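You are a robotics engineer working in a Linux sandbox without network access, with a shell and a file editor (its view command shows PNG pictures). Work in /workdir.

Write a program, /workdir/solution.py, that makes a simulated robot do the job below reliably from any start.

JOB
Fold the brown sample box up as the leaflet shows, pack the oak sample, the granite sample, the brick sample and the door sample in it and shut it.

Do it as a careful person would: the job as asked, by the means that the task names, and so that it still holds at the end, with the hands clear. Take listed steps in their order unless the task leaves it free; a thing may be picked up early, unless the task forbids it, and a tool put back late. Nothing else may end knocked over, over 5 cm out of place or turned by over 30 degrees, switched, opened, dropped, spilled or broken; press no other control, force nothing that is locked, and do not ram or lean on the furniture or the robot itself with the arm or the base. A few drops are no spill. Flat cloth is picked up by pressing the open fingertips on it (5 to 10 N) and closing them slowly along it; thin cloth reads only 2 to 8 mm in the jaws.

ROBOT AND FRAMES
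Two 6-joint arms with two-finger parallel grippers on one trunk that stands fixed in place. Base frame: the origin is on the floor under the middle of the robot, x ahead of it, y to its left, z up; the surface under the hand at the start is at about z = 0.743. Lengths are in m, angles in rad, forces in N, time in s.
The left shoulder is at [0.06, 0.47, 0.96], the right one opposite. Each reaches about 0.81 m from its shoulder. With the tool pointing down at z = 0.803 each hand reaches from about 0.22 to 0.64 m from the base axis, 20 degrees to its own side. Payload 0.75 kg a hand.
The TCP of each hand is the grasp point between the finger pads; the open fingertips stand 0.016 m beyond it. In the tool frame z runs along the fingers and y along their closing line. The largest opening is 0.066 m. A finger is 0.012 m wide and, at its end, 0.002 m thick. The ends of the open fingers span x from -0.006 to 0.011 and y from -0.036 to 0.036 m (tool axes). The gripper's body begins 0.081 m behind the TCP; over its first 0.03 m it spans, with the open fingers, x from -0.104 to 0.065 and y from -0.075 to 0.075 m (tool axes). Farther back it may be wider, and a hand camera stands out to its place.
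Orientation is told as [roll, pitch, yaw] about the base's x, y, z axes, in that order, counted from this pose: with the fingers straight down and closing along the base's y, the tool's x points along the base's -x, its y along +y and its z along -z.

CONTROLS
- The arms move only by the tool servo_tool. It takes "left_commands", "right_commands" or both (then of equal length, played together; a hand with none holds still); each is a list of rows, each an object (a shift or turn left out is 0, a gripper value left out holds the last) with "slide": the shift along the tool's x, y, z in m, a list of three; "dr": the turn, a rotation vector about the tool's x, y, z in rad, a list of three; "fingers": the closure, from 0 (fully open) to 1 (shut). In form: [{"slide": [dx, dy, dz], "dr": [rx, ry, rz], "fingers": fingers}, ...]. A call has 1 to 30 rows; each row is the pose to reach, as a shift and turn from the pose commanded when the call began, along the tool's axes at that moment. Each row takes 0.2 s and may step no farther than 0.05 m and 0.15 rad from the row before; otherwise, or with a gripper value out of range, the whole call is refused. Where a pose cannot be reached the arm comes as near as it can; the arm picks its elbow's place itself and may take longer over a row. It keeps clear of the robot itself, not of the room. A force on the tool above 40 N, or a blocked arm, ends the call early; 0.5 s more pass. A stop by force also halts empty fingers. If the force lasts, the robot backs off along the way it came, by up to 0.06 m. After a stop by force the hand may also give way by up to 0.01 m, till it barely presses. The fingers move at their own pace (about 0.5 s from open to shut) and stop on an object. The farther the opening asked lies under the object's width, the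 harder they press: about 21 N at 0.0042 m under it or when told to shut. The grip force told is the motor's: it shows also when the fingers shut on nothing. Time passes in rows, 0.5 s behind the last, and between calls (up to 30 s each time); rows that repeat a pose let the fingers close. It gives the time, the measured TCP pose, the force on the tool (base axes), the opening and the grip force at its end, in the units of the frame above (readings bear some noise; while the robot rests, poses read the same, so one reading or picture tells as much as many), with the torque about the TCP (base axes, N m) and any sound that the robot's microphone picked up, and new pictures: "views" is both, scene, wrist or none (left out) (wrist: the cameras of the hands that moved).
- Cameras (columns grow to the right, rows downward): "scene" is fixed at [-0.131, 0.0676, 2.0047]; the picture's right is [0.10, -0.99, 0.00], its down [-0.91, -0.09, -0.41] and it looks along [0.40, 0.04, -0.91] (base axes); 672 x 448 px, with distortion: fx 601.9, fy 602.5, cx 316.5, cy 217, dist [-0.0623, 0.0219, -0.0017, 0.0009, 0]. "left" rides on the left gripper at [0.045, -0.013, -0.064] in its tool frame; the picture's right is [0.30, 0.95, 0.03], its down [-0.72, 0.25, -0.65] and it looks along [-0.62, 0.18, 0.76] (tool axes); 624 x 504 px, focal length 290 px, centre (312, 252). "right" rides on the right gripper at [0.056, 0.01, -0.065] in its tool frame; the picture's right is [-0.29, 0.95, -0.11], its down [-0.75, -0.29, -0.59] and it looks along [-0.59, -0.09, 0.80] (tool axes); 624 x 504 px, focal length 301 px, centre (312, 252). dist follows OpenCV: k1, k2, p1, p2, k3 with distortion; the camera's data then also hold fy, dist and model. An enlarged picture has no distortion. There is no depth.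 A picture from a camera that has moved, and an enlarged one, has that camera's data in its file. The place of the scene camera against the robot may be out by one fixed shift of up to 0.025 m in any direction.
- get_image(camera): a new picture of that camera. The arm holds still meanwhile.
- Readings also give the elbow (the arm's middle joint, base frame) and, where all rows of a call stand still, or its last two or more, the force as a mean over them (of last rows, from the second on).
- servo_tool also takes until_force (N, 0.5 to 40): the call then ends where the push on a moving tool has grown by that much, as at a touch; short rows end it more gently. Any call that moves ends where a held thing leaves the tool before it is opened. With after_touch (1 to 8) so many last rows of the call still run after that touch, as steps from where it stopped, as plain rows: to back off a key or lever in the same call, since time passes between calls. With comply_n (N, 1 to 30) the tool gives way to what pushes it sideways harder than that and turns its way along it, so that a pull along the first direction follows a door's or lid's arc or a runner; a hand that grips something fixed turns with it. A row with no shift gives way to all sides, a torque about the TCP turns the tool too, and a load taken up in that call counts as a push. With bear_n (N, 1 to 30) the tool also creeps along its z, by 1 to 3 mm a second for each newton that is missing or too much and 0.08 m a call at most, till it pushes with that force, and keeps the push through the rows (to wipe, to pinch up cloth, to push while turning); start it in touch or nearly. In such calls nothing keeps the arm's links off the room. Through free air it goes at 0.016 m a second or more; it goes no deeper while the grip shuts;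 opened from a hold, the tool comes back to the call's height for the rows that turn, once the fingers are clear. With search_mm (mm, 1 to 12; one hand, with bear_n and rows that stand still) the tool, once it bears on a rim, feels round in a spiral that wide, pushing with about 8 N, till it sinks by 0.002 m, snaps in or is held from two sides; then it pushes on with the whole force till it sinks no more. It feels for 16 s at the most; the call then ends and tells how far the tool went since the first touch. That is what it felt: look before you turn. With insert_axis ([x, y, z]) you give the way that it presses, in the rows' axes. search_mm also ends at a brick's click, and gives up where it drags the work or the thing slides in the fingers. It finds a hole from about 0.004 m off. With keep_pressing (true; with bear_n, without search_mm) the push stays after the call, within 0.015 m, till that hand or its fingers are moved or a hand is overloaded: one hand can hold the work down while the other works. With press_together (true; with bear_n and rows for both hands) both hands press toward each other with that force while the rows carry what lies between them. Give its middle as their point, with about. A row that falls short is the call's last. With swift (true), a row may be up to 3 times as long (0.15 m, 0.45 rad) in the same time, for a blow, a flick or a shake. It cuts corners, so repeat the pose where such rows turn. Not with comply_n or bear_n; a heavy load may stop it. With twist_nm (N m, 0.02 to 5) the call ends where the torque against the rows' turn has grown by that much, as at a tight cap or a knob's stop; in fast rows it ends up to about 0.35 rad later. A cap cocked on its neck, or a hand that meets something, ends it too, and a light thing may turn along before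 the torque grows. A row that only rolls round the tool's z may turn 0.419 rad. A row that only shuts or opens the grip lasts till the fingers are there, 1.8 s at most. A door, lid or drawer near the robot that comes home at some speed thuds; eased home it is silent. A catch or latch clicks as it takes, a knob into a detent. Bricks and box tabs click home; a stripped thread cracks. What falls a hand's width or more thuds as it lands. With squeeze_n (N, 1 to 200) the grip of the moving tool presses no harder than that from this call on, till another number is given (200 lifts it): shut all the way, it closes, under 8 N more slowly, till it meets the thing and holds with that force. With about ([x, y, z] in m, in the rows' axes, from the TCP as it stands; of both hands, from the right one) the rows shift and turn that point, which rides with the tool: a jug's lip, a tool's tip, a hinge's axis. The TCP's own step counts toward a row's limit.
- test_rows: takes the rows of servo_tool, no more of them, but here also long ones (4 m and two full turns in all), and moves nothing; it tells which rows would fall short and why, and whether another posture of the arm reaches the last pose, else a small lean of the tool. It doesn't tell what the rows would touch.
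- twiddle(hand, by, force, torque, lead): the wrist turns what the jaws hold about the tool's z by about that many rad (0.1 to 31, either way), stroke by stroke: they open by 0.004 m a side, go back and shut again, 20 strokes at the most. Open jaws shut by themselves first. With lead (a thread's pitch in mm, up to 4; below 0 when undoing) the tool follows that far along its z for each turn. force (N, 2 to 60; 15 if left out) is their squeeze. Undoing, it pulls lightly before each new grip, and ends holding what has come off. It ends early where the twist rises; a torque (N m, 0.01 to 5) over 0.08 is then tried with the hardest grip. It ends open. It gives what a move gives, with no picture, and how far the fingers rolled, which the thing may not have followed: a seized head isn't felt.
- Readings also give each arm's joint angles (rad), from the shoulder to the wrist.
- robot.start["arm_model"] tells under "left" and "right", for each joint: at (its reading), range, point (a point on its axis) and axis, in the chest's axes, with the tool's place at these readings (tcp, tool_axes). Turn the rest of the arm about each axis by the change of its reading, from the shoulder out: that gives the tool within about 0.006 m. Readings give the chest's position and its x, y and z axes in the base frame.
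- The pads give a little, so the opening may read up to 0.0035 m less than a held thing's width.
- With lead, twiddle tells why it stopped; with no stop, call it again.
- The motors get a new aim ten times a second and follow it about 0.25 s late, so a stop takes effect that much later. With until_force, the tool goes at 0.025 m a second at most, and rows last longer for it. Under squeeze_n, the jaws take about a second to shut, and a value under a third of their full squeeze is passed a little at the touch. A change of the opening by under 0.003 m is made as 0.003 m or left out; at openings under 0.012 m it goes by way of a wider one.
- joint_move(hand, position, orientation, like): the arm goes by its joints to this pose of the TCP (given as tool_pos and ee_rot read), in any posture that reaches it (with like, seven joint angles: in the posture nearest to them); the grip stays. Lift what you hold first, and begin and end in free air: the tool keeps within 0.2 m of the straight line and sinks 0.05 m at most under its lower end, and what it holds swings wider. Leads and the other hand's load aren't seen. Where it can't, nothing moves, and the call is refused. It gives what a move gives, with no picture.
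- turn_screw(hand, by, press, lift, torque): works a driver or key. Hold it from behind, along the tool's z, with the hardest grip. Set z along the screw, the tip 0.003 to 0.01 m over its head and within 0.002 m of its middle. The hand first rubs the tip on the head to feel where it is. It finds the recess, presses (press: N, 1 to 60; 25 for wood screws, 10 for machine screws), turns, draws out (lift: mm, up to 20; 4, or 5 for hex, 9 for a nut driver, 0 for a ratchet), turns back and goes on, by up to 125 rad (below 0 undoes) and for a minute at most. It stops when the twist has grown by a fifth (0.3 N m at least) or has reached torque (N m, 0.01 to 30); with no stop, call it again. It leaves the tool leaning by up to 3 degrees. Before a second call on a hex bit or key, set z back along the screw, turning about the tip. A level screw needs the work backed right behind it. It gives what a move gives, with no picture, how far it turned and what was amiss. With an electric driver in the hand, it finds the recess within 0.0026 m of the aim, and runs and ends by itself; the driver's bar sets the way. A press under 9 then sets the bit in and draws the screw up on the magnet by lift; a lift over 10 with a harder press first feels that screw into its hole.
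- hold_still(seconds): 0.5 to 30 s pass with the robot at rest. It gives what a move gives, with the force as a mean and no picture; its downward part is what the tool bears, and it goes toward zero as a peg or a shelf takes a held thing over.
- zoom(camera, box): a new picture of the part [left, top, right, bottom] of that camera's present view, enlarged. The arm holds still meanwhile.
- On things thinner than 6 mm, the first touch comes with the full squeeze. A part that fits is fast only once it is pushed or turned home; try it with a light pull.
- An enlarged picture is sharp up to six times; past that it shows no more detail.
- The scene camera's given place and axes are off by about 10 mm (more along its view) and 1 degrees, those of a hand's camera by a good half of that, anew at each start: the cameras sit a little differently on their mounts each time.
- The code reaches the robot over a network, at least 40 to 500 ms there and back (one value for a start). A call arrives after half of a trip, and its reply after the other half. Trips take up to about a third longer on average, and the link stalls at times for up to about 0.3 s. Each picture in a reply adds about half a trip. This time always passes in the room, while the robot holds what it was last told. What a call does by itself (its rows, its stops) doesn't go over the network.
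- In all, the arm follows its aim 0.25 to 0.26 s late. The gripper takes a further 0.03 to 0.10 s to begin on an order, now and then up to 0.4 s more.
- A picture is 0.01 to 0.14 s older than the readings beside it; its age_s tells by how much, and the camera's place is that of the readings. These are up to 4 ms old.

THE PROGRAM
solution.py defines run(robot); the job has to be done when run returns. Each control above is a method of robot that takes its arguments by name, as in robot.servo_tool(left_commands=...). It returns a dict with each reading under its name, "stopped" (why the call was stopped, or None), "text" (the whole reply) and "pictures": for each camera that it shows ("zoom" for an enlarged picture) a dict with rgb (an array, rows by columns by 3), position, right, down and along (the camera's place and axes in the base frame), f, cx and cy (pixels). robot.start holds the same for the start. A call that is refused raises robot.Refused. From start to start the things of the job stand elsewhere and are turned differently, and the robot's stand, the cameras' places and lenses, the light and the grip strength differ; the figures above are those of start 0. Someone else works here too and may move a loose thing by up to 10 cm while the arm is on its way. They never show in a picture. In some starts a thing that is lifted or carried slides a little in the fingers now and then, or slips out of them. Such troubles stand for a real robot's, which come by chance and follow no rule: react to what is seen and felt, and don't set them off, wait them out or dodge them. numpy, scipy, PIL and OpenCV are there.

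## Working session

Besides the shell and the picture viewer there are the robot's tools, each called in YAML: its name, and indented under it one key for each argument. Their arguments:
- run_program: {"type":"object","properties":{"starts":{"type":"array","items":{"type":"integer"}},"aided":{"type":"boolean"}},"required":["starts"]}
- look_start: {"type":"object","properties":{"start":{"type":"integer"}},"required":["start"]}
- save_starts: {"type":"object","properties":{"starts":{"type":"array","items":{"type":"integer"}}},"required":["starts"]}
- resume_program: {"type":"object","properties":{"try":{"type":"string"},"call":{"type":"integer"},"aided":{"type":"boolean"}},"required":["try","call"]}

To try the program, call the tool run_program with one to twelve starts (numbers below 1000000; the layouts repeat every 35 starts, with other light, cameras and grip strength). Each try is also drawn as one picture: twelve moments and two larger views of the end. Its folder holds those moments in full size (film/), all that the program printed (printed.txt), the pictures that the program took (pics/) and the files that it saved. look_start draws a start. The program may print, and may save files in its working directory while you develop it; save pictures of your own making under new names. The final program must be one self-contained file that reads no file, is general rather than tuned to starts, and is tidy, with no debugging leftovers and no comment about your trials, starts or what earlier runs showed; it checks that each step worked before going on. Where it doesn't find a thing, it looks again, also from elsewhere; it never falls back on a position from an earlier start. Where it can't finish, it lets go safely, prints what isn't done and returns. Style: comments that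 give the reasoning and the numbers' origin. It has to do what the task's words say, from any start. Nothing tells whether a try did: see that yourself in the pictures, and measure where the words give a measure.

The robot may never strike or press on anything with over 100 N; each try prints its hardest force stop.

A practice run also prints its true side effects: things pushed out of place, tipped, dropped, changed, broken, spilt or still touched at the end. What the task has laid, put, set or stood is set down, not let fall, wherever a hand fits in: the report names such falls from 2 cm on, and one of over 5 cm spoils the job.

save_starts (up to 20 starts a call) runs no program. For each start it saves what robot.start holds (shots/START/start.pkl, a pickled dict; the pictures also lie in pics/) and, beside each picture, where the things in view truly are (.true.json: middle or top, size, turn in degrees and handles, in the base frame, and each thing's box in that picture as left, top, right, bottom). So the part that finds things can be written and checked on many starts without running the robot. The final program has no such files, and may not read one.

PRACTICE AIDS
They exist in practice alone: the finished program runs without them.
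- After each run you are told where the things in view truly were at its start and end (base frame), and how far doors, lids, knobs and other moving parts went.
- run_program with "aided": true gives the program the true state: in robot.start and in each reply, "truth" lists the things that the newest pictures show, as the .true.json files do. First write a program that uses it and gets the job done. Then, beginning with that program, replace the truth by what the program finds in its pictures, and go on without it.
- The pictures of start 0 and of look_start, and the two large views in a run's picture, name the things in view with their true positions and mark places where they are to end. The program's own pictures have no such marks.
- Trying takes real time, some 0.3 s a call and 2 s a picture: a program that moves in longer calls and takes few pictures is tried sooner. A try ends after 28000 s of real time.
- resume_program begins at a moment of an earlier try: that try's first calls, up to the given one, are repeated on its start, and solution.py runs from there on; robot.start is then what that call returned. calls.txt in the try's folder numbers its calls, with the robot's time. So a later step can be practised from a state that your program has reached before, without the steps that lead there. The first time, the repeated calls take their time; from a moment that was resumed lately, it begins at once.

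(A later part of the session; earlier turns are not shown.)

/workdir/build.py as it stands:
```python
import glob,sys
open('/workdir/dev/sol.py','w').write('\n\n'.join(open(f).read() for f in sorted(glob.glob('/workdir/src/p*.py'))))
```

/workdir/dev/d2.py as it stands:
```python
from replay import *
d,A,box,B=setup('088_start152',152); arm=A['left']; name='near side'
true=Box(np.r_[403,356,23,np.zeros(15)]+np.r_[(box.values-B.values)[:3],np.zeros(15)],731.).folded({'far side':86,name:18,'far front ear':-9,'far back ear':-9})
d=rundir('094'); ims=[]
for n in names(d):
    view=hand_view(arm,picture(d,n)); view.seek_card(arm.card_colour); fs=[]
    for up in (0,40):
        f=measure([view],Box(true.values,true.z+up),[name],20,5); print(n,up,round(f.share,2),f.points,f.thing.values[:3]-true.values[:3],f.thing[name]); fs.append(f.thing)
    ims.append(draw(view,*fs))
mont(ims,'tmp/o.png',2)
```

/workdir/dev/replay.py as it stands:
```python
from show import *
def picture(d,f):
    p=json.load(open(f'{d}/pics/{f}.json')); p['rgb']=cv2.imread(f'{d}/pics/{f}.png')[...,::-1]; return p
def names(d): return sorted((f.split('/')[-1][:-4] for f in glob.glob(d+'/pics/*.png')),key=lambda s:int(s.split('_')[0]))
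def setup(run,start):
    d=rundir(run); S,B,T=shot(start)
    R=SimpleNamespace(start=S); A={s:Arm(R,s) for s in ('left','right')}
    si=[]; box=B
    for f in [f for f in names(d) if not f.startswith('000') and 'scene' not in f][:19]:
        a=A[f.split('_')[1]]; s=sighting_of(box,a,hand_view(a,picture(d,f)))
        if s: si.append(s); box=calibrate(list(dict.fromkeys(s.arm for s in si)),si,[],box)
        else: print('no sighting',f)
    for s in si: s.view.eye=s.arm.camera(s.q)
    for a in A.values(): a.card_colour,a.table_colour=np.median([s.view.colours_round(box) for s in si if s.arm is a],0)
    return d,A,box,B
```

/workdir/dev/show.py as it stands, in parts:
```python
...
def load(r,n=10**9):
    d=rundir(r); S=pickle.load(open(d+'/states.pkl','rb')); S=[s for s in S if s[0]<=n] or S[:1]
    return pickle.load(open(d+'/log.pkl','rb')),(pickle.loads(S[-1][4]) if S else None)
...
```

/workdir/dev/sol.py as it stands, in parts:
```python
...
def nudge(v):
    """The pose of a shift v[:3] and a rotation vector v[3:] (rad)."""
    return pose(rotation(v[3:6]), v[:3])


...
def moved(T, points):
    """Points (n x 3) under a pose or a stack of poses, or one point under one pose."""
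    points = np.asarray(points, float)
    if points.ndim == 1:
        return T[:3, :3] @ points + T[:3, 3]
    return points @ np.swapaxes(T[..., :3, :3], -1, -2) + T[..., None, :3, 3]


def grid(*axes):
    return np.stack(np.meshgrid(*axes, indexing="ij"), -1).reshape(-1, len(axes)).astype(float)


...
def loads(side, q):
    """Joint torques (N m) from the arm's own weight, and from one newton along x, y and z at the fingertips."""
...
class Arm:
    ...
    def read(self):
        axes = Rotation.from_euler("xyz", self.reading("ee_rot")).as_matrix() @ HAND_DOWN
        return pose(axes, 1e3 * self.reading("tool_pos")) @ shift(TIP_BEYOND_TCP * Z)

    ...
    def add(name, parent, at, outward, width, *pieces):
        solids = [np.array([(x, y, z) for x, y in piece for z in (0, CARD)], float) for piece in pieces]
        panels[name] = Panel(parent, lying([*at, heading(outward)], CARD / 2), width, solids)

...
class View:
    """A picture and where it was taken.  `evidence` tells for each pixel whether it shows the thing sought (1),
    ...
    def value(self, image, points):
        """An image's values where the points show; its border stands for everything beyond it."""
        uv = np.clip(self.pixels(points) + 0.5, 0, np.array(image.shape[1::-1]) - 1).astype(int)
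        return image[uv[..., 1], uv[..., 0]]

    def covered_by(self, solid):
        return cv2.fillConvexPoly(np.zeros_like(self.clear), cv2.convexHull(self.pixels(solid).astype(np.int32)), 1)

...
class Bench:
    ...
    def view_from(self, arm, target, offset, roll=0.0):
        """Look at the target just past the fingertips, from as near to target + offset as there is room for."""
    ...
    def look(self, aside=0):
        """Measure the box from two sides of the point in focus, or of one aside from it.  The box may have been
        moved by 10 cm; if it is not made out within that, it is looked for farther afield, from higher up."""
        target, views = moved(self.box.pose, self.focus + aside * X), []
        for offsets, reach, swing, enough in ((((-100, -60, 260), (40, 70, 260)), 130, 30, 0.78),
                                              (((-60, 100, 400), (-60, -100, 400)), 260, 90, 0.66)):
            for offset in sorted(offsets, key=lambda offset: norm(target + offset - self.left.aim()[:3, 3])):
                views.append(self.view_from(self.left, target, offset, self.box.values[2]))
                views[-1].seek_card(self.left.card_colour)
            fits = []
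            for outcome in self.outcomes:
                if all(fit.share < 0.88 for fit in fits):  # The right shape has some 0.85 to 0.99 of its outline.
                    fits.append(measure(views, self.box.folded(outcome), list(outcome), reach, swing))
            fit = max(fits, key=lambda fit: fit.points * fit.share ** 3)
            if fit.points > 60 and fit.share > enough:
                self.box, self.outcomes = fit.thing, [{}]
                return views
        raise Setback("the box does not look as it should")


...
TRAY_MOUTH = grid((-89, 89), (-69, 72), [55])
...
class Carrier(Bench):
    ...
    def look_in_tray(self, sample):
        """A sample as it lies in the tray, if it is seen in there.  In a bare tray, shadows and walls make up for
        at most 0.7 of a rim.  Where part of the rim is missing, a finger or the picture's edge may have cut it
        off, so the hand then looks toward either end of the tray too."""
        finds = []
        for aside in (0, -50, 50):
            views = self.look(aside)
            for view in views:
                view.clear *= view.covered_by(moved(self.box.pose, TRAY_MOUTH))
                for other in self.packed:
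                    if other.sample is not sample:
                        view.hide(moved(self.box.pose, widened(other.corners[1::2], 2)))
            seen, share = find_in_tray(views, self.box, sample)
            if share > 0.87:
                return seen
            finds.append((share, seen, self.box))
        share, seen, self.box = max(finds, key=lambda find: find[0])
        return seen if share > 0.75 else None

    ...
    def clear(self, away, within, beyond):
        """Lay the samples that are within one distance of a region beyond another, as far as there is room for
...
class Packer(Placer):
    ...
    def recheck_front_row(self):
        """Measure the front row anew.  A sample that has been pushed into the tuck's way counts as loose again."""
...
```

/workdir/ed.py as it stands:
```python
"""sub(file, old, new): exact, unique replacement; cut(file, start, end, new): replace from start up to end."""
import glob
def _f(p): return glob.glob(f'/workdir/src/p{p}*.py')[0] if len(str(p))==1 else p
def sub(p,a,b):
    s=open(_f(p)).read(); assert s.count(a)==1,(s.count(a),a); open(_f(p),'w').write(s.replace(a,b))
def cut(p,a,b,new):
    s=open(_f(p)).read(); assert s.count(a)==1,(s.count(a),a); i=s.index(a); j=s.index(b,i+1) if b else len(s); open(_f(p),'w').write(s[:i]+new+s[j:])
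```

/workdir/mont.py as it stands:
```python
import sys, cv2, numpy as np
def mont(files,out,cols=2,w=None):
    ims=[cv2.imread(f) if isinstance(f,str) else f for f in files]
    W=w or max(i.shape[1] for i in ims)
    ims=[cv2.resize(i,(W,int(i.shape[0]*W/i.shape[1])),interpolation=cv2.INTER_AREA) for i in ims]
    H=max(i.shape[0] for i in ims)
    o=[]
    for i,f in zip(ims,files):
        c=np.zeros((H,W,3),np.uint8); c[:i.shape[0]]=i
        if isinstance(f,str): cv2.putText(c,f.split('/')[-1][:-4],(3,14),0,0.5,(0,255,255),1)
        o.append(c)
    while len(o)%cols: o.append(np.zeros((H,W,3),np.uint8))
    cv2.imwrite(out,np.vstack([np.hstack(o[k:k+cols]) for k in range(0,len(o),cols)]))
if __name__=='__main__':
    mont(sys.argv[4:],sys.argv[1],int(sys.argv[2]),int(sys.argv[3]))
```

```bash
cd /workdir && cat > dev/d.py <<'E'
from show import *
import copy
class R:
    class Refused(Exception): pass
harness.P=R()
D=pickle.load(open('tmp/tdata.pkl','rb'))
rim=np.r_[grid((-1,1),np.linspace(-.8,.8,5),[0]),grid(np.linspace(-.85,.85,7),(-1,1),[0])]*(36,24,0)
for r in sorted({d['r'] for d in D}):
    d=[d for d in D if d['r']==r][-1]
    j=pickle.loads([s for s in pickle.load(open(f'runs/{r}/states.pkl','rb')) if s[0]==d['n']][0][4])
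    f,p,eye,c=d['views'][0]; v0=View(dict(p,rgb=cv2.imread(f)[...,::-1]),eye); v0.clear=np.unpackbits(c)[:v0.clear.size].reshape(v0.clear.shape).astype(np.float32)
    j.travel=lambda arm,T,w: setattr(j,'T',T)
    def pic(arm):
        v=copy.copy(v0); v.eye=j.T@arm.mount@nudge(arm.error[12:]); v.clear=v.clear*v.covered_by(moved(j.box.pose,TRAY_MOUTH)); return v
    j.picture=pic; M=[]
    for aside in (0,-50,50):
        t=moved(j.box.pose,j.focus+aside*X)
        V=[j.view_from(j.left,t,o,j.box.values[2]) for o in ((-100,-60,260),(40,70,260))]
        M.append([np.mean([v.value(v.clear,moved(j.box.pose,rim+(x,y,23))) for v in V]) for y in (30,-28,-48) for x in (-42,38)])
    M=np.array(M); print(r,j.box.values[:3].round(),(100*M[0]).astype(int),(100*M.max(0)).astype(int))
E
./py dev/d.py
```

```text
106_start194 [358. 250. -31.] [100 100 100 100  81  66] [100 100 100 100  81  77]
106_start310 [498. 220.  -8.] [100 100 100 100  85  85] [100 100 100 100  85  85]
106_start311 [471. 257.  18.] [100 100 100 100  91  64] [100 100 100 100  91  79]
106_start312 [396. 262. -49.] [100 100 100 100  79  58] [100 100 100 100  79  70]
106_start313 [379. 259. -41.] [100 100 100 100  81  81] [100 100 100 100  81  81]
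106_start314 [454. 207.   1.] [100 100 100 100  85  85] [100 100 100 100  85  85]
106_start315 [440. 221.   9.] [100 100 100 100 100 100] [100 100 100 100 100 100]
106_start316 [482. 216.   0.] [100 100 100 100  85  70] [100 100 100 100  85  85]
106_start317 [333. 235. -24.] [100 100 100 100  81  81] [100 100 100 100  81  81]
106_start318 [424. 213.  -8.] [100 100 100 100  85  79] [100 100 100 100  85  85]
106_start319 [474. 215.   7.] [100 100 100 100 100  66] [100 100 100 100 100  87]
106_start320 [381. 296.   1.] [100 100 100 100  85  81] [100 100 100 100  85  85]
113_start321 [424. 269.  -3.] [100 100 100 100  85  70] [100 100 100 100  85  83]
113_start322 [399. 251. -33.] [100 100 100 100  79  66] [100 100 100 100  79  77]
113_start323 [435. 208.   0.] [100 100 100 100  85  72] [100 100 100 100  85  81]
113_start324 [443. 212.  11.] [100 100  72 100  64  81] [100 100  89 100  77  91]
113_start325 [470. 323.  24.] [100 100 100 100 100 100] [100 100 100 100 100 100]
113_start326 [438. 235. -25.] [100 100 100 100  81  83] [100 100 100 100  81  83]
113_start327 [436. 270.  10.] [100 100 100 100 100 100] [100 100 100 100 100 100]
113_start328 [474. 241.  18.] [100 100 100 100 100  68] [100 100 100 100 100  89]
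113_start329 [493. 203.   2.] [100 100 100 100 100 100] [100 100 100 100 100 100]
113_start330 [451. 229. -26.] [100 100 100 100  81  81] [100 100 100 100  81  81]
113_start331 [465. 196.  10.] [100 100 100 100 100  91] [100 100 100 100 100 100]
113_start332 [426. 211.   9.] [100 100 100 100 100  68] [100 100 100 100 100  91]
```

```bash
cd /workdir && python3 - <<'E'
s=open('dev/d.py').read()
s=s.replace("for aside in (0,-50,50):","for aside in A:").replace("aside*X","np.r_[aside,0]").replace("for r in sorted({d['r'] for d in D}):","A=[(0,0)]+[(x,y) for x in (-80,-50,0,50,80) for y in (-40,0,40) if x or y]; ALL=[]\nfor r in [r for r in sorted({d['r'] for d in D}) if r[-3:] in '194 311 312 313 316 322 324 328 330 323']:")
s=s[:s.index("    M=np.array(M)")]+"""    ALL.append(M)
ALL=np.array(ALL)
from itertools import combinations
o=[]
for a,b in combinations(range(1,len(A)),2):
    m=ALL[:,[0,a,b]].max(1); o.append((round(np.sort(m.ravel())[:6].mean(),3),round(m.min(),2),round(m[:,:4].min(),2),A[a],A[b]))
for x in sorted(o)[::-1][:8]+[x for x in o if x[3:]==((-50,0),(50,0))]: print(*x)
"""
open('dev/d2.py','w').write(s)
E
time ./py dev/d2.py
```

```text
0.802 0.77 0.9 (-50, -40) (-50, 0)
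0.802 0.75 0.9 (-50, -40) (0, 40)
0.799 0.77 0.96 (-50, 0) (0, -40)
0.799 0.75 0.96 (-50, -40) (0, -40)
0.799 0.75 0.9 (-50, -40) (80, 40)
0.799 0.75 0.9 (-50, -40) (80, 0)
0.799 0.75 0.9 (-50, -40) (80, -40)
0.799 0.75 0.9 (-50, -40) (50, 40)
0.767 0.71 0.9 (-50, 0) (50, 0)
real	0m26.185s
user	0m26.270s
sys	0m0.074s
```

```bash
cd /workdir && cat > tmp/e.py <<'E'
from ed import *
sub(8,'''        at most 0.7 of a rim.  Where part of the rim is missing, a finger or the picture's edge may have cut it
        off, so the hand then looks toward either end of the tray too."""
        finds = []
        for aside in (0, -50, 50):
''','''        at most 0.7 of a rim.  The picture's edge may cut off the tray's near side, and a finger its front, so the
        hand looks toward these too while over an eighth of the rim is missing."""
        finds = []
        for aside in (0, -50 * X, -40 * Y):
''')
sub(7,"self.focus + aside * X","np.add(self.focus, aside)")
E
PYTHONPATH=. python3 tmp/e.py && python3 build.py && awk 'length>120' dev/sol.py | wc -l; cat > dev/d2.py <<'E'
from show import *
import copy
class R:
    class Refused(Exception): pass
harness.P=R()
D=pickle.load(open('tmp/tdata.pkl','rb'))
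d=[d for d in D if d['r'][-3:]=='324' and d['n']==998][0]
j=pickle.loads([s for s in pickle.load(open(f"runs/{d['r']}/states.pkl",'rb')) if s[0]==d['n']][0][4])
import itertools; src=itertools.cycle(d['views']); j.travel=lambda *a: print('travel',a[1][:3,3].round())
def pic(arm):
    f,p,eye,c=next(src); v=View(dict(p,rgb=cv2.imread(f)[...,::-1]),eye); v.clear=np.unpackbits(c)[:v.clear.size].reshape(v.clear.shape).astype(np.float32); return v
j.picture=pic; print(len(j.packed)); j.recheck_front_row(); print(len(j.packed),j.slots,[s.values for s in j.room.samples])
E
./py dev/d2.py; cp dev/sol.py solution.py; cp dev/sol.py tmp/sol_114.py; rm -rf tmp/src_114; cp -r src tmp/src_114; ls runs | sed 's/.*start//' | sort -n | uniq | awk '$1>=211 && $1<=299' | wc -l; grep -n "open(\|/workdir\|truth" solution.py
```

```text
0
4
travel [367. 177. 944.]
travel [464. 265. 925.]
travel [367. 177. 944.]
travel [464. 265. 925.]
travel [415. 255. 925.]
travel [318. 167. 944.]
travel [375. 137. 944.]
travel [472. 226. 925.]
3 [Slot(length=np.float64(67.78845545410762), x=np.float64(-40.15787389515784), row=-1)] [array([417.1, 159.9,  10.9,  67.8,  44.8,  20.3])]
0
```

run_program:
  starts: [324,208,211,212,213,214,215,216,217,218,219,220]

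```text
start 324: the program ran to its end; ended at 2785 s after 1099 calls; force stops 2, the hardest at 40 N; side effects: none; picture: runs/114_start324/film.png
truly, at the start (base frame, m): brown sample box middle [0.374, 0.169, 0.739], turned 12.0 degrees; oak sample middle [0.455, -0.081, 0.749], turned -154.0 degrees; brown sample box inside top [0.374, 0.17, 0.74], turned 12.0 degrees; granite sample middle [0.353, -0.097, 0.747], turned -83.0 degrees; brick sample middle [0.376, -0.216, 0.747], turned 25.0 degrees; door sample middle [0.602, -0.145, 0.746], turned 61.0 degrees; brown sample box left side middle [0.253, 0.143, 0.739], turned to 0.0 degrees (shut 90.0, open 0.0); brown sample box front wall middle [0.397, 0.062, 0.739], turned to -0.0 degrees (shut 90.0, open 0.0); brown sample box left front ear middle [0.276, 0.038, 0.739], turned to -0.0 degrees (shut 90.0, open 0.0); brown sample box wall top middle [0.404, 0.032, 0.739], turned to -0.0 degrees (shut 90.0, open 0.0); brown sample box inner wall middle [0.41, 0.002, 0.739], turned to -0.0 degrees (shut 90.0, open 0.0); brown sample box back wall middle [0.352, 0.276, 0.739], turned to -0.0 degrees (shut 90.0, open 0.0); brown sample box left back ear middle [0.231, 0.248, 0.739], turned to 0.0 degrees (shut 90.0, open 0.0); brown sample box right side middle [0.496, 0.195, 0.739], turned to 0.0 degrees (shut 90.0, open 0.0); brown sample box right front ear middle [0.518, 0.089, 0.739], turned to -0.0 degrees (shut 90.0, open 0.0); brown sample box right back ear middle [0.473, 0.3, 0.739], turned to 0.0 degrees (shut 90.0, open 0.0)
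truly, at the end (base frame, m): brown sample box inside top [0.377, 0.268, 0.74], turned 15.0 degrees; brown sample box back wall middle [0.356, 0.346, 0.767], turned to 87.9 degrees (shut 90.0, open 0.0); brown sample box lid middle [0.376, 0.273, 0.791], turned to 94.4 degrees (shut 90.0, open 0.0); brown sample box right side middle [0.471, 0.292, 0.767], turned to 89.7 degrees (shut 90.0, open 0.0); brown sample box wall top middle [0.398, 0.191, 0.795], turned to 82.2 degrees (shut 90.0, open 0.0); brown sample box lid flap middle [0.396, 0.199, 0.765], turned to 85.5 degrees (shut 90.0, open 0.0); brown sample box inner wall middle [0.397, 0.194, 0.768], turned to 97.0 degrees (shut 90.0, open 0.0); brown sample box front wall middle [0.399, 0.188, 0.767], turned to 89.5 degrees (shut 90.0, open 0.0); air scrubber switch middle [0.507, -0.42, 0.61], turned to -0.0 degrees (shut 0.0, open 50.0)
truly, parts that move: brown sample box left side turns from 90 (shut) to 0 (open) degrees: 0 at the start, 0 to 144.4 on the way, 90.3 at the end; brown sample box front wall turns from 90 (shut) to 0 (open) degrees: -0 at the start, -1.1 to 91.4 on the way, 89.5 at the end; brown sample box left front ear turns from 90 (shut) to 0 (open) degrees: -0 at the start, -18.6 to 141.6 on the way, 89.6 at the end; brown sample box wall top turns from 90 (shut) to 0 (open) degrees: -0 at the start, -0.2 to 97.4 on the way, 82.2 at the end; brown sample box inner wall turns from 90 (shut) to 0 (open) degrees: -0 at the start, -0.3 to 109 on the way, 97 at the end; brown sample box back wall turns from 90 (shut) to 0 (open) degrees: -0 at the start, -1.9 to 90.5 on the way, 87.9 at the end; brown sample box left back ear turns from 90 (shut) to 0 (open) degrees: 0 at the start, -18.8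 to 147.8 on the way, 86.3 at the end; brown sample box right side turns from 90 (shut) to 0 (open) degrees: 0 at the start, 0 to 146.3 on the way, 89.7 at the end
Setback while trying to find the box: stopped in row 2 (left hand): the force on the tool passed its limit at 40 N (the readings are from after the stop); the commanded pose is now the measured one.
Setback while trying to fold the near side: stopped in row 1 (left hand): the force on the tool passed its limit at 40 N (the readings are from after the stop); the commanded pose is now the measured one.
The box is folded, packed and shut.

start 208: the program ran to its end; ended at 2779 s after 1166 calls; force stops 1, the hardest at 40 N; side effects: none; picture: runs/114_start208/film.png
truly, at the start (base frame, m): brown sample box middle [0.37, 0.107, 0.751], turned 0.0 degrees; oak sample middle [0.447, -0.18, 0.761], turned -116.0 degrees; brown sample box inside top [0.37, 0.109, 0.752], turned 0.0 degrees; granite sample middle [0.33, -0.168, 0.759], turned 35.0 degrees; brick sample middle [0.541, -0.134, 0.759], turned -31.0 degrees; door sample middle [0.445, -0.306, 0.759], turned 79.0 degrees; brown sample box left side middle [0.246, 0.106, 0.751], turned to 0.0 degrees (shut 90.0, open 0.0); brown sample box left front ear middle [0.247, -0.002, 0.751], turned to -0.0 degrees (shut 90.0, open 0.0); brown sample box left back ear middle [0.245, 0.213, 0.751], turned to 0.0 degrees (shut 90.0, open 0.0); brown sample box front wall middle [0.371, -0.002, 0.751], turned to -0.0 degrees (shut 90.0, open 0.0); brown sample box inner wall middle [0.371, -0.064, 0.751], turned to -0.0 degrees (shut 90.0, open 0.0); brown sample box wall top middle [0.371, -0.033, 0.751], turned to -0.0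 degrees (shut 90.0, open 0.0); brown sample box back wall middle [0.369, 0.216, 0.751], turned to -0.0 degrees (shut 90.0, open 0.0); brown sample box right side middle [0.494, 0.108, 0.751], turned to 0.0 degrees (shut 90.0, open 0.0); brown sample box left lid wing middle [0.255, 0.323, 0.751], turned to 0.0 degrees (shut 90.0, open 0.0); brown sample box right front ear middle [0.495, 0.0, 0.751], turned to -0.0 degrees (shut 90.0, open 0.0)
truly, at the end (base frame, m): brown sample box middle [0.379, 0.26, 0.751], turned 15.0 degrees; brown sample box left back ear middle [0.294, 0.319, 0.778], turned to 89.5 degrees (shut 90.0, open 0.0); brown sample box back wall middle [0.358, 0.34, 0.778], turned to 87.9 degrees (shut 90.0, open 0.0); brown sample box lid middle [0.378, 0.267, 0.802], turned to 94.5 degrees (shut 90.0, open 0.0); brown sample box left lid wing middle [0.291, 0.242, 0.781], turned to 95.0 degrees (shut 90.0, open 0.0); brown sample box left side middle [0.286, 0.236, 0.778], turned to 89.7 degrees (shut 90.0, open 0.0); brown sample box right lid wing middle [0.463, 0.287, 0.781], turned to 101.8 degrees (shut 90.0, open 0.0); brown sample box right side middle [0.473, 0.285, 0.778], turned to 89.7 degrees (shut 90.0, open 0.0); brown sample box wall top middle [0.399, 0.184, 0.806], turned to 82.0 degrees (shut 90.0, open 0.0); brown sample box lid flap middle [0.397, 0.192, 0.776], turned to 85.3 degrees (shut 90.0, open 0.0); brown sample box inner wall middle [0.398, 0.188, 0.78], turned to 97.2 degrees (shut 90.0, open 0.0); brown sample box front wall middle [0.4, 0.181, 0.778], turned to 89.5 degrees (shut 90.0, open 0.0); air scrubber switch middle [0.398, -0.506, 0.621], turned to -0.0 degrees (shut 0.0, open 50.0)
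truly, parts that move: brown sample box left side turns from 90 (shut) to 0 (open) degrees: 0 at the start, 0 to 143.4 on the way, 89.7 at the end; brown sample box left front ear turns from 90 (shut) to 0 (open) degrees: -0 at the start, -15.9 to 141.3 on the way, 89.6 at the end; brown sample box left back ear turns from 90 (shut) to 0 (open) degrees: 0 at the start, -16.2 to 149.4 on the way, 89.5 at the end; brown sample box front wall turns from 90 (shut) to 0 (open) degrees: -0 at the start, -0.6 to 91.4 on the way, 89.5 at the end; brown sample box inner wall turns from 90 (shut) to 0 (open) degrees: -0 at the start, -0 to 108.6 on the way, 97.2 at the end; brown sample box wall top turns from 90 (shut) to 0 (open) degrees: -0 at the start, -0 to 97.2 on the way, 82 at the end; brown sample box back wall turns from 90 (shut) to 0 (open) degrees: -0 at the start, -2 to 90.5 on the way, 87.9 at the end; brown sample box right side turns from 90 (shut) to 0 (open) degrees: 0 at the start, 0 to 145.4 on the way, 89.7 at the end
Setback while trying to fold the far wing: stopped in row 1 (left hand): the force on the tool passed its limit at 40 N (the readings are from after the stop); the commanded pose is now the measured one.
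Setback while trying to pack sample 3 of 4: the fingers have not got hold of a sample.
The box is folded, packed and shut.

start 211: the program ran to its end; ended at 2484 s after 1074 calls; force stops 0; side effects: none; picture: runs/114_start211/film.png
truly, at the start (base frame, m): brown sample box middle [0.473, 0.166, 0.732], turned -17.0 degrees; oak sample middle [0.427, -0.122, 0.741], turned 47.0 degrees; brown sample box inside top [0.473, 0.167, 0.734], turned -17.0 degrees; granite sample middle [0.522, -0.228, 0.741], turned -84.0 degrees; brick sample middle [0.351, -0.209, 0.74], turned -66.0 degrees; door sample middle [0.569, -0.08, 0.739], turned 177.0 degrees; brown sample box left front ear middle [0.323, 0.098, 0.732], turned to -0.0 degrees (shut 90.0, open 0.0); brown sample box wall top middle [0.433, 0.031, 0.732], turned to -0.0 degrees (shut 90.0, open 0.0); brown sample box front wall middle [0.441, 0.061, 0.732], turned to -0.0 degrees (shut 90.0, open 0.0); brown sample box inner wall middle [0.424, 0.002, 0.732], turned to -0.0 degrees (shut 90.0, open 0.0); brown sample box left side middle [0.354, 0.201, 0.732], turned to 0.0 degrees (shut 90.0, open 0.0); brown sample box right front ear middle [0.561, 0.027, 0.732], turned to -0.0 degrees (shut 90.0, open 0.0); brown sample box left back ear middle [0.385, 0.304, 0.732], turned to 0.0 degrees (shut 90.0, open 0.0); brown sample box right side middle [0.592, 0.13, 0.732], turned to 0.0 degrees (shut 90.0, open 0.0); brown sample box back wall middle [0.504, 0.27, 0.732], turned to -0.0 degrees (shut 90.0, open 0.0); brown sample box right back ear middle [0.623, 0.233, 0.732], turned to 0.0 degrees (shut 90.0, open 0.0)
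truly, at the end (base frame, m): brown sample box inside top [0.461, 0.246, 0.734], turned -16.0 degrees; brown sample box left side middle [0.368, 0.271, 0.76], turned to 89.7 degrees (shut 90.0, open 0.0); brown sample box back wall middle [0.483, 0.324, 0.76], turned to 87.9 degrees (shut 90.0, open 0.0); brown sample box lid middle [0.463, 0.251, 0.784], turned to 94.6 degrees (shut 90.0, open 0.0); brown sample box wall top middle [0.439, 0.169, 0.788], turned to 82.7 degrees (shut 90.0, open 0.0); brown sample box lid flap middle [0.442, 0.177, 0.758], turned to 85.2 degrees (shut 90.0, open 0.0); brown sample box inner wall middle [0.44, 0.173, 0.761], turned to 96.5 degrees (shut 90.0, open 0.0); brown sample box front wall middle [0.438, 0.166, 0.76], turned to 89.5 degrees (shut 90.0, open 0.0); brown sample box right lid wing middle [0.547, 0.225, 0.763], turned to 98.7 degrees (shut 90.0, open 0.0); air scrubber switch middle [0.364, -0.451, 0.603], turned to -0.0 degrees (shut 0.0, open 50.0); brown sample box right side middle [0.554, 0.218, 0.76], turned to 89.7 degrees (shut 90.0, open 0.0)
truly, parts that move: brown sample box left front ear turns from 90 (shut) to 0 (open) degrees: -0 at the start, -17.9 to 140.7 on the way, 89.6 at the end; brown sample box wall top turns from 90 (shut) to 0 (open) degrees: -0 at the start, -0 to 97.6 on the way, 82.7 at the end; brown sample box front wall turns from 90 (shut) to 0 (open) degrees: -0 at the start, -1 to 91.3 on the way, 89.5 at the end; brown sample box inner wall turns from 90 (shut) to 0 (open) degrees: -0 at the start, -0.2 to 106.6 on the way, 96.5 at the end; brown sample box left side turns from 90 (shut) to 0 (open) degrees: 0 at the start, 0 to 144.2 on the way, 89.7 at the end; brown sample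 box right front ear turns from 90 (shut) to 0 (open) degrees: -0 at the start, -21.3 to 139.7 on the way, 89.6 at the end; brown sample box left back ear turns from 90 (shut) to 0 (open) degrees: 0 at the start, -18.1 to 148.9 on the way, 89.5 at the end; brown sample box right side turns from 90 (shut) to 0 (open) degrees: 0 at the start, 0 to 145.5 on the way, 89.7 at the end
The box is folded, packed and shut.

start 212: the program ran to its end; ended at 2433 s after 963 calls; force stops 0; side effects: none; picture: runs/114_start212/film.png
truly, at the start (base frame, m): brown sample box middle [0.338, 0.257, 0.751], turned 30.0 degrees; oak sample middle [0.3, -0.161, 0.76], turned -106.0 degrees; brown sample box inside top [0.337, 0.259, 0.753], turned 30.0 degrees; granite sample middle [0.318, -0.041, 0.759], turned 62.0 degrees; brick sample middle [0.44, -0.078, 0.76], turned -179.0 degrees; door sample middle [0.558, -0.108, 0.759], turned -2.0 degrees; brown sample box front wall middle [0.392, 0.162, 0.751], turned to -0.0 degrees (shut 90.0, open 0.0); brown sample box wall top middle [0.407, 0.136, 0.751], turned to -0.0 degrees (shut 90.0, open 0.0); brown sample box left side middle [0.23, 0.195, 0.751], turned to 0.0 degrees (shut 90.0, open 0.0); brown sample box inner wall middle [0.423, 0.109, 0.751], turned to -0.0 degrees (shut 90.0, open 0.0); brown sample box right side middle [0.446, 0.319, 0.751], turned to -0.0 degrees (shut 90.0, open 0.0); brown sample box left front ear middle [0.284, 0.102, 0.751], turned to -0.0 degrees (shut 90.0, open 0.0); brown sample box right front ear middle [0.499, 0.225, 0.751], turned to -0.0 degrees (shut 90.0, open 0.0); brown sample box back wall middle [0.283, 0.352, 0.751], turned to -0.0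 degrees (shut 90.0, open 0.0); brown sample box left back ear middle [0.177, 0.289, 0.751], turned to 0.0 degrees (shut 90.0, open 0.0); brown sample box right back ear middle [0.392, 0.412, 0.751], turned to 0.0 degrees (shut 90.0, open 0.0)
truly, at the end (base frame, m): brown sample box middle [0.368, 0.261, 0.751], turned 14.0 degrees; brown sample box left back ear middle [0.284, 0.321, 0.779], turned to 89.5 degrees (shut 90.0, open 0.0); brown sample box back wall middle [0.348, 0.341, 0.779], turned to 88.0 degrees (shut 90.0, open 0.0); brown sample box lid middle [0.366, 0.267, 0.803], turned to 94.3 degrees (shut 90.0, open 0.0); brown sample box left lid wing middle [0.278, 0.243, 0.782], turned to 92.7 degrees (shut 90.0, open 0.0); brown sample box left side middle [0.274, 0.238, 0.779], turned to 89.7 degrees (shut 90.0, open 0.0); brown sample box right side middle [0.462, 0.283, 0.779], turned to 89.7 degrees (shut 90.0, open 0.0); brown sample box wall top middle [0.387, 0.184, 0.806], turned to 85.4 degrees (shut 90.0, open 0.0); brown sample box lid flap middle [0.385, 0.192, 0.777], turned to 85.5 degrees (shut 90.0, open 0.0); brown sample box inner wall middle [0.386, 0.188, 0.78], turned to 93.9 degrees (shut 90.0, open 0.0); brown sample box left front ear middle [0.321, 0.168, 0.779], turned to 89.6 degrees (shut 90.0, open 0.0); brown sample box front wall middle [0.387, 0.181, 0.779], turned to 89.5 degrees (shut 90.0, open 0.0); air scrubber switch middle [0.419, -0.38, 0.622], turned to -0.0 degrees (shut 0.0, open 50.0)
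truly, parts that move: brown sample box front wall turns from 90 (shut) to 0 (open) degrees: -0 at the start, -0 to 91 on the way, 89.5 at the end; brown sample box wall top turns from 90 (shut) to 0 (open) degrees: -0 at the start, -0 to 97.4 on the way, 85.4 at the end; brown sample box left side turns from 90 (shut) to 0 (open) degrees: 0 at the start, 0 to 145.7 on the way, 89.7 at the end; brown sample box inner wall turns from 90 (shut) to 0 (open) degrees: -0 at the start, -0 to 108.4 on the way, 93.9 at the end; brown sample box right side turns from 90 (shut) to 0 (open) degrees: -0 at the start, -0 to 146.2 on the way, 89.7 at the end; brown sample box left front ear turns from 90 (shut) to 0 (open) degrees: -0 at the start, -22 to 140.7 on the way, 89.6 at the end; brown sample box right front ear turns from 90 (shut) to 0 (open) degrees: -0 at the start, -23.4 to 141.4 on the way, 89.6 at the end; brown sample box back wall turns from 90 (shut) to 0 (open) degrees: -0 at the start, -2 to 90.6 on the way, 88 at the end
The box is folded, packed and shut.

start 213: the program ran to its end; ended at 2632 s after 973 calls; force stops 0; side effects: none; picture: runs/114_start213/film.png
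truly, at the start (base frame, m): brown sample box middle [0.36, 0.281, 0.749], turned -15.0 degrees; oak sample middle [0.392, -0.166, 0.758], turned -6.0 degrees; brown sample box inside top [0.361, 0.283, 0.75], turned -15.0 degrees; granite sample middle [0.323, -0.034, 0.758], turned 160.0 degrees; brick sample middle [0.256, -0.119, 0.757], turned -26.0 degrees; door sample middle [0.495, 0.021, 0.756], turned -18.0 degrees; brown sample box front wall middle [0.333, 0.176, 0.749], turned to -0.0 degrees (shut 90.0, open 0.0); brown sample box wall top middle [0.325, 0.146, 0.749], turned to -0.0 degrees (shut 90.0, open 0.0); brown sample box inner wall middle [0.317, 0.117, 0.749], turned to -0.0 degrees (shut 90.0, open 0.0); brown sample box right front ear middle [0.453, 0.146, 0.749], turned to -0.0 degrees (shut 90.0, open 0.0); brown sample box right side middle [0.48, 0.25, 0.749], turned to 0.0 degrees (shut 90.0, open 0.0); brown sample box left front ear middle [0.213, 0.209, 0.749], turned to -0.0 degrees (shut 90.0, open 0.0); brown sample box left side middle [0.24, 0.313, 0.749], turned to 0.0 degrees (shut 90.0, open 0.0); brown sample box back wall middle [0.388, 0.387, 0.749], turned to -0.0 degrees (shut 90.0, open 0.0); brown sample box right back ear middle [0.508, 0.354, 0.749], turned to 0.0 degrees (shut 90.0, open 0.0); brown sample box left back ear middle [0.268, 0.417, 0.749], turned to 0.0 degrees (shut 90.0, open 0.0)
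truly, at the end (base frame, m): brown sample box middle [0.368, 0.243, 0.749], turned 16.0 degrees; brown sample box back wall middle [0.346, 0.322, 0.777], turned to 88.0 degrees (shut 90.0, open 0.0); brown sample box left back ear middle [0.282, 0.3, 0.777], turned to 89.5 degrees (shut 90.0, open 0.0); brown sample box lid middle [0.366, 0.25, 0.801], turned to 94.4 degrees (shut 90.0, open 0.0); brown sample box left lid wing middle [0.279, 0.222, 0.779], turned to 91.1 degrees (shut 90.0, open 0.0); brown sample box left side middle [0.275, 0.217, 0.777], turned to 89.7 degrees (shut 90.0, open 0.0); brown sample box right lid wing middle [0.455, 0.272, 0.779], turned to 91.9 degrees (shut 90.0, open 0.0); brown sample box right side middle [0.461, 0.269, 0.777], turned to 89.7 degrees (shut 90.0, open 0.0); brown sample box wall top middle [0.39, 0.167, 0.804], turned to 81.5 degrees (shut 90.0, open 0.0); brown sample box lid flap middle [0.387, 0.175, 0.774], turned to 85.5 degrees (shut 90.0, open 0.0); brown sample box inner wall middle [0.389, 0.171, 0.778], turned to 97.7 degrees (shut 90.0, open 0.0); brown sample box front wall middle [0.39, 0.164, 0.777], turned to 89.5 degrees (shut 90.0, open 0.0); air scrubber switch middle [0.439, -0.345, 0.62], turned to -0.0 degrees (shut 0.0, open 50.0); leaflet middle [0.671, 0.286, 0.88], turned -99.0 degrees
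truly, parts that move: brown sample box front wall turns from 90 (shut) to 0 (open) degrees: -0 at the start, -0 to 91 on the way, 89.5 at the end; brown sample box wall top turns from 90 (shut) to 0 (open) degrees: -0 at the start, -0.1 to 97.6 on the way, 81.5 at the end; brown sample box inner wall turns from 90 (shut) to 0 (open) degrees: -0 at the start, -0 to 105.8 on the way, 97.7 at the end; brown sample box right front ear turns from 90 (shut) to 0 (open) degrees: -0 at the start, -23.8 to 143 on the way, 89.6 at the end; brown sample box right side turns from 90 (shut) to 0 (open) degrees: 0 at the start, 0 to 146.4 on the way, 89.7 at the end; brown sample box left front ear turns from 90 (shut) to 0 (open) degrees: -0 at the start, -17.4 to 141 on the way, 89.6 at the end; brown sample box left side turns from 90 (shut) to 0 (open) degrees: 0 at the start, 0 to 143.9 on the way, 89.7 at the end; brown sample box back wall turns from 90 (shut) to 0 (open) degrees: -0 at the start, -2.4 to 90.2 on the way, 88 at the end
The box is folded, packed and shut.

start 214: the program ran to its end; ended at 2317 s after 961 calls; force stops 0; side effects: none; picture: runs/114_start214/film.png
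truly, at the start (base frame, m): brown sample box middle [0.412, 0.201, 0.74], turned -10.0 degrees; oak sample middle [0.541, -0.179, 0.75], turned -23.0 degrees; brown sample box inside top [0.412, 0.203, 0.742], turned -10.0 degrees; granite sample middle [0.547, -0.038, 0.748], turned 138.0 degrees; brick sample middle [0.334, -0.068, 0.749], turned -56.0 degrees; door sample middle [0.338, -0.218, 0.748], turned -74.0 degrees; brown sample box left front ear middle [0.271, 0.117, 0.74], turned to -0.0 degrees (shut 90.0, open 0.0); brown sample box front wall middle [0.393, 0.093, 0.74], turned to -0.0 degrees (shut 90.0, open 0.0); brown sample box wall top middle [0.387, 0.063, 0.74], turned to -0.0 degrees (shut 90.0, open 0.0); brown sample box left side middle [0.29, 0.223, 0.74], turned to 0.0 degrees (shut 90.0, open 0.0); brown sample box inner wall middle [0.382, 0.033, 0.74], turned to -0.0 degrees (shut 90.0, open 0.0); brown sample box right front ear middle [0.515, 0.073, 0.74], turned to -0.0 degrees (shut 90.0, open 0.0); brown sample box left back ear middle [0.309, 0.329, 0.74], turned to 0.0 degrees (shut 90.0, open 0.0); brown sample box back wall middle [0.431, 0.309, 0.74], turned to -0.0 degrees (shut 90.0, open 0.0); brown sample box right side middle [0.534, 0.179, 0.74], turned to 0.0 degrees (shut 90.0, open 0.0); brown sample box right back ear middle [0.553, 0.285, 0.74], turned to 0.0 degrees (shut 90.0, open 0.0)
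truly, at the end (base frame, m): brown sample box middle [0.43, 0.281, 0.74], turned 16.0 degrees; brown sample box left back ear middle [0.344, 0.338, 0.768], turned to 89.5 degrees (shut 90.0, open 0.0); brown sample box back wall middle [0.407, 0.36, 0.768], turned to 87.8 degrees (shut 90.0, open 0.0); brown sample box lid middle [0.428, 0.288, 0.792], turned to 94.2 degrees (shut 90.0, open 0.0); brown sample box left lid wing middle [0.342, 0.26, 0.771], turned to 95.0 degrees (shut 90.0, open 0.0); brown sample box left side middle [0.337, 0.254, 0.768], turned to 89.7 degrees (shut 90.0, open 0.0); brown sample box wall top middle [0.452, 0.205, 0.796], turned to 83.4 degrees (shut 90.0, open 0.0); brown sample box right side middle [0.523, 0.307, 0.768], turned to 89.7 degrees (shut 90.0, open 0.0); brown sample box lid flap middle [0.45, 0.213, 0.767], turned to 85.7 degrees (shut 90.0, open 0.0); brown sample box inner wall middle [0.451, 0.209, 0.769], turned to 95.8 degrees (shut 90.0, open 0.0); brown sample box front wall middle [0.453, 0.202, 0.768], turned to 89.5 degrees (shut 90.0, open 0.0)
truly, parts that move: brown sample box left front ear turns from 90 (shut) to 0 (open) degrees: -0 at the start, -20.1 to 140.1 on the way, 89.6 at the end; brown sample box front wall turns from 90 (shut) to 0 (open) degrees: -0 at the start, -0.3 to 91.3 on the way, 89.5 at the end; brown sample box wall top turns from 90 (shut) to 0 (open) degrees: -0 at the start, -0 to 97.5 on the way, 83.4 at the end; brown sample box left side turns from 90 (shut) to 0 (open) degrees: 0 at the start, 0 to 145 on the way, 89.7 at the end; brown sample box inner wall turns from 90 (shut) to 0 (open) degrees: -0 at the start, -0 to 109.9 on the way, 95.8 at the end; brown sample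 box right front ear turns from 90 (shut) to 0 (open) degrees: -0 at the start, -23.3 to 139.8 on the way, 89.6 at the end; brown sample box left back ear turns from 90 (shut) to 0 (open) degrees: 0 at the start, -20.4 to 147.9 on the way, 89.5 at the end; brown sample box back wall turns from 90 (shut) to 0 (open) degrees: -0 at the start, -1.9 to 90.5 on the way, 87.8 at the end
The box is folded, packed and shut.

start 215: the program ran to its end; ended at 4748 s after 2240 calls; force stops 1, the hardest at 40 N; side effects: none; picture: runs/114_start215/film.png
truly, at the start (base frame, m): brown sample box middle [0.272, 0.373, 0.741], turned 15.0 degrees; oak sample middle [0.224, 0.11, 0.751], turned -34.0 degrees; brown sample box inside top [0.271, 0.374, 0.743], turned 15.0 degrees; granite sample middle [0.481, 0.004, 0.749], turned -130.0 degrees; brick sample middle [0.347, 0.022, 0.75], turned 6.0 degrees; door sample middle [0.418, 0.178, 0.749], turned -130.0 degrees; brown sample box front wall middle [0.3, 0.267, 0.741], turned to -0.0 degrees (shut 90.0, open 0.0); brown sample box wall top middle [0.308, 0.237, 0.741], turned to -0.0 degrees (shut 90.0, open 0.0); brown sample box right side middle [0.392, 0.405, 0.741], turned to 0.0 degrees (shut 90.0, open 0.0); brown sample box right front ear middle [0.42, 0.301, 0.741], turned to -0.0 degrees (shut 90.0, open 0.0); brown sample box inner wall middle [0.316, 0.208, 0.741], turned to -0.0 degrees (shut 90.0, open 0.0); brown sample box back wall middle [0.243, 0.478, 0.741], turned to -0.0 degrees (shut 90.0, open 0.0); brown sample box right back ear middle [0.364, 0.509, 0.741], turned to 0.0 degrees (shut 90.0, open 0.0); leaflet middle [0.598, 0.392, 0.872], turned -74.0 degrees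; brown sample box lid middle [0.216, 0.579, 0.741], turned to 0.0 degrees (shut 90.0, open 0.0); brown sample box right lid wing middle [0.325, 0.611, 0.741], turned to 0.0 degrees (shut 90.0, open 0.0)
truly, at the end (base frame, m): brown sample box middle [0.377, 0.308, 0.741], turned 16.0 degrees; brown sample box left back ear middle [0.291, 0.365, 0.769], turned to 89.5 degrees (shut 90.0, open 0.0); brown sample box back wall middle [0.354, 0.387, 0.769], turned to 87.8 degrees (shut 90.0, open 0.0); brown sample box lid middle [0.375, 0.315, 0.793], turned to 94.3 degrees (shut 90.0, open 0.0); brown sample box left lid wing middle [0.288, 0.287, 0.772], turned to 91.2 degrees (shut 90.0, open 0.0); brown sample box left side middle [0.284, 0.281, 0.769], turned to 89.7 degrees (shut 90.0, open 0.0); brown sample box wall top middle [0.399, 0.233, 0.797], turned to 82.0 degrees (shut 90.0, open 0.0); brown sample box right side middle [0.47, 0.335, 0.769], turned to 89.7 degrees (shut 90.0, open 0.0); brown sample box left front ear middle [0.334, 0.214, 0.769], turned to 89.6 degrees (shut 90.0, open 0.0); brown sample box lid flap middle [0.396, 0.241, 0.767], turned to 85.5 degrees (shut 90.0, open 0.0); brown sample box inner wall middle [0.398, 0.236, 0.77], turned to 97.2 degrees (shut 90.0, open 0.0); brown sample box front wall middle [0.4, 0.229, 0.769], turned to 89.5 degrees (shut 90.0, open 0.0); leaflet middle [0.602, 0.393, 0.872], turned -73.0 degrees; air scrubber switch middle [0.475, -0.197, 0.612], turned to -0.0 degrees (shut 0.0, open 50.0)
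truly, parts that move: brown sample box front wall turns from 90 (shut) to 0 (open) degrees: -0 at the start, -0.2 to 90.7 on the way, 89.5 at the end; brown sample box wall top turns from 90 (shut) to 0 (open) degrees: -0 at the start, -0 to 97.6 on the way, 82 at the end; brown sample box right side turns from 90 (shut) to 0 (open) degrees: 0 at the start, 0 to 146.2 on the way, 89.7 at the end; brown sample box right front ear turns from 90 (shut) to 0 (open) degrees: -0 at the start, -23.3 to 140.1 on the way, 89.6 at the end; brown sample box inner wall turns from 90 (shut) to 0 (open) degrees: -0 at the start, -0 to 105.3 on the way, 97.2 at the end; brown sample box back wall turns from 90 (shut) to 0 (open) degrees: -0 at the start, -17 to 90.5 on the way, 87.8 at the end; brown sample box right back ear turns from 90 (shut) to 0 (open) degrees: 0 at the start, -23.5 to 147.9 on the way, 89.5 at the end; brown sample box lid turns from 90 (shut) to 0 (open) degrees: 0 at the start, -9.5 to 94.3 on the way, 94.3 at the end
Setback while trying to fold the near side: the near side does not stay folded.
Setback while trying to fold the near side: the near side does not stay folded.
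Setback while trying to fold the near side: the near side does not stay folded.
Setback while trying to fold the near side: the near side does not stay folded.
Setback while trying to fold the near side: stopped in row 8 (left hand): the force on the tool passed its limit at 40 N (the readings are from after the stop); the commanded pose is now the measured one.
The box is folded, packed and shut.

start 216: the program ran to its end; ended at 2738 s after 1077 calls; force stops 0; side effects: none; picture: runs/114_start216/film.png
truly, at the start (base frame, m): brown sample box middle [0.388, 0.204, 0.75], turned 12.0 degrees; oak sample middle [0.331, -0.03, 0.759], turned 3.0 degrees; brown sample box inside top [0.387, 0.206, 0.751], turned 12.0 degrees; granite sample middle [0.53, -0.139, 0.758], turned 94.0 degrees; brick sample middle [0.373, -0.168, 0.758], turned -6.0 degrees; door sample middle [0.46, -0.071, 0.758], turned -29.0 degrees; brown sample box left front ear middle [0.29, 0.073, 0.75], turned to -0.0 degrees (shut 90.0, open 0.0); brown sample box left side middle [0.266, 0.178, 0.75], turned to 0.0 degrees (shut 90.0, open 0.0); brown sample box inner wall middle [0.424, 0.038, 0.75], turned to -0.0 degrees (shut 90.0, open 0.0); brown sample box front wall middle [0.411, 0.098, 0.75], turned to -0.0 degrees (shut 90.0, open 0.0); brown sample box wall top middle [0.418, 0.068, 0.75], turned to -0.0 degrees (shut 90.0, open 0.0); brown sample box left back ear middle [0.243, 0.283, 0.75], turned to 0.0 degrees (shut 90.0, open 0.0); brown sample box back wall middle [0.364, 0.311, 0.75], turned to -0.0 degrees (shut 90.0, open 0.0); brown sample box right front ear middle [0.532, 0.126, 0.75], turned to -0.0 degrees (shut 90.0, open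 0.0); brown sample box right side middle [0.509, 0.231, 0.75], turned to 0.0 degrees (shut 90.0, open 0.0); brown sample box left lid wing middle [0.23, 0.392, 0.75], turned to 0.0 degrees (shut 90.0, open 0.0)
truly, at the end (base frame, m): brown sample box middle [0.393, 0.303, 0.75], turned 16.0 degrees; brown sample box left back ear middle [0.307, 0.36, 0.777], turned to 89.8 degrees (shut 90.0, open 0.0); brown sample box back wall middle [0.37, 0.382, 0.777], turned to 87.9 degrees (shut 90.0, open 0.0); brown sample box lid middle [0.391, 0.309, 0.802], turned to 94.4 degrees (shut 90.0, open 0.0); brown sample box left lid wing middle [0.304, 0.283, 0.78], turned to 94.3 degrees (shut 90.0, open 0.0); brown sample box left side middle [0.3, 0.277, 0.777], turned to 89.7 degrees (shut 90.0, open 0.0); brown sample box wall top middle [0.414, 0.227, 0.805], turned to 82.8 degrees (shut 90.0, open 0.0); brown sample box right side middle [0.486, 0.329, 0.777], turned to 89.7 degrees (shut 90.0, open 0.0); brown sample box left front ear middle [0.349, 0.209, 0.777], turned to 89.6 degrees (shut 90.0, open 0.0); brown sample box lid flap middle [0.412, 0.235, 0.776], turned to 85.4 degrees (shut 90.0, open 0.0); brown sample box inner wall middle [0.413, 0.231, 0.779], turned to 96.4 degrees (shut 90.0, open 0.0); brown sample box front wall middle [0.415, 0.224, 0.777], turned to 89.5 degrees (shut 90.0, open 0.0); air scrubber switch middle [0.482, -0.373, 0.621], turned to -0.0 degrees (shut 0.0, open 50.0)
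truly, parts that move: brown sample box left front ear turns from 90 (shut) to 0 (open) degrees: -0 at the start, -18.6 to 141.2 on the way, 89.6 at the end; brown sample box left side turns from 90 (shut) to 0 (open) degrees: 0 at the start, 0 to 144.4 on the way, 89.7 at the end; brown sample box inner wall turns from 90 (shut) to 0 (open) degrees: -0 at the start, -0 to 108.1 on the way, 96.4 at the end; brown sample box front wall turns from 90 (shut) to 0 (open) degrees: -0 at the start, -0.3 to 91.5 on the way, 89.5 at the end; brown sample box wall top turns from 90 (shut) to 0 (open) degrees: -0 at the start, -0 to 98.2 on the way, 82.8 at the end; brown sample box left back ear turns from 90 (shut) to 0 (open) degrees: 0 at the start, -18.9 to 148.4 on the way, 89.8 at the end; brown sample box back wall turns from 90 (shut) to 0 (open) degrees: -0 at the start, -2 to 90.5 on the way, 87.9 at the end; brown sample box right front ear turns from 90 (shut) to 0 (open) degrees: -0 at the start, -22.6 to 139.5 on the way, 89.6 at the end
Setback while trying to pack sample 1 of 4: stopped in row 14 (left hand): the held thing left the tool; the commanded pose is now the measured one.
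The box is folded, packed and shut.

start 217: the program ran to its end; ended at 2595 s after 1012 calls; force stops 1, the hardest at 40 N; side effects: none; picture: runs/114_start217/film.png
truly, at the start (base frame, m): brown sample box middle [0.438, 0.31, 0.739], turned 7.0 degrees; oak sample middle [0.417, -0.06, 0.748], turned -166.0 degrees; brown sample box inside top [0.438, 0.312, 0.74], turned 7.0 degrees; granite sample middle [0.258, -0.12, 0.748], turned -95.0 degrees; brick sample middle [0.321, -0.036, 0.747], turned 161.0 degrees; door sample middle [0.562, -0.124, 0.747], turned 103.0 degrees; brown sample box left side middle [0.315, 0.294, 0.739], turned to 0.0 degrees (shut 90.0, open 0.0); brown sample box back wall middle [0.424, 0.419, 0.739], turned to -0.0 degrees (shut 90.0, open 0.0); brown sample box front wall middle [0.453, 0.202, 0.739], turned to -0.0 degrees (shut 90.0, open 0.0); brown sample box left back ear middle [0.302, 0.401, 0.739], turned to 0.0 degrees (shut 90.0, open 0.0); brown sample box left front ear middle [0.33, 0.187, 0.739], turned to -0.0 degrees (shut 90.0, open 0.0); brown sample box wall top middle [0.457, 0.171, 0.739], turned to -0.0 degrees (shut 90.0, open 0.0); brown sample box right side middle [0.562, 0.326, 0.739], turned to 0.0 degrees (shut 90.0, open 0.0); brown sample box inner wall middle [0.461, 0.141, 0.739], turned to -0.0 degrees (shut 90.0, open 0.0); brown sample box right back ear middle [0.547, 0.433, 0.739], turned to 0.0 degrees (shut 90.0, open 0.0); brown sample box right front ear middle [0.575, 0.22, 0.739], turned to -0.0 degrees (shut 90.0, open 0.0)
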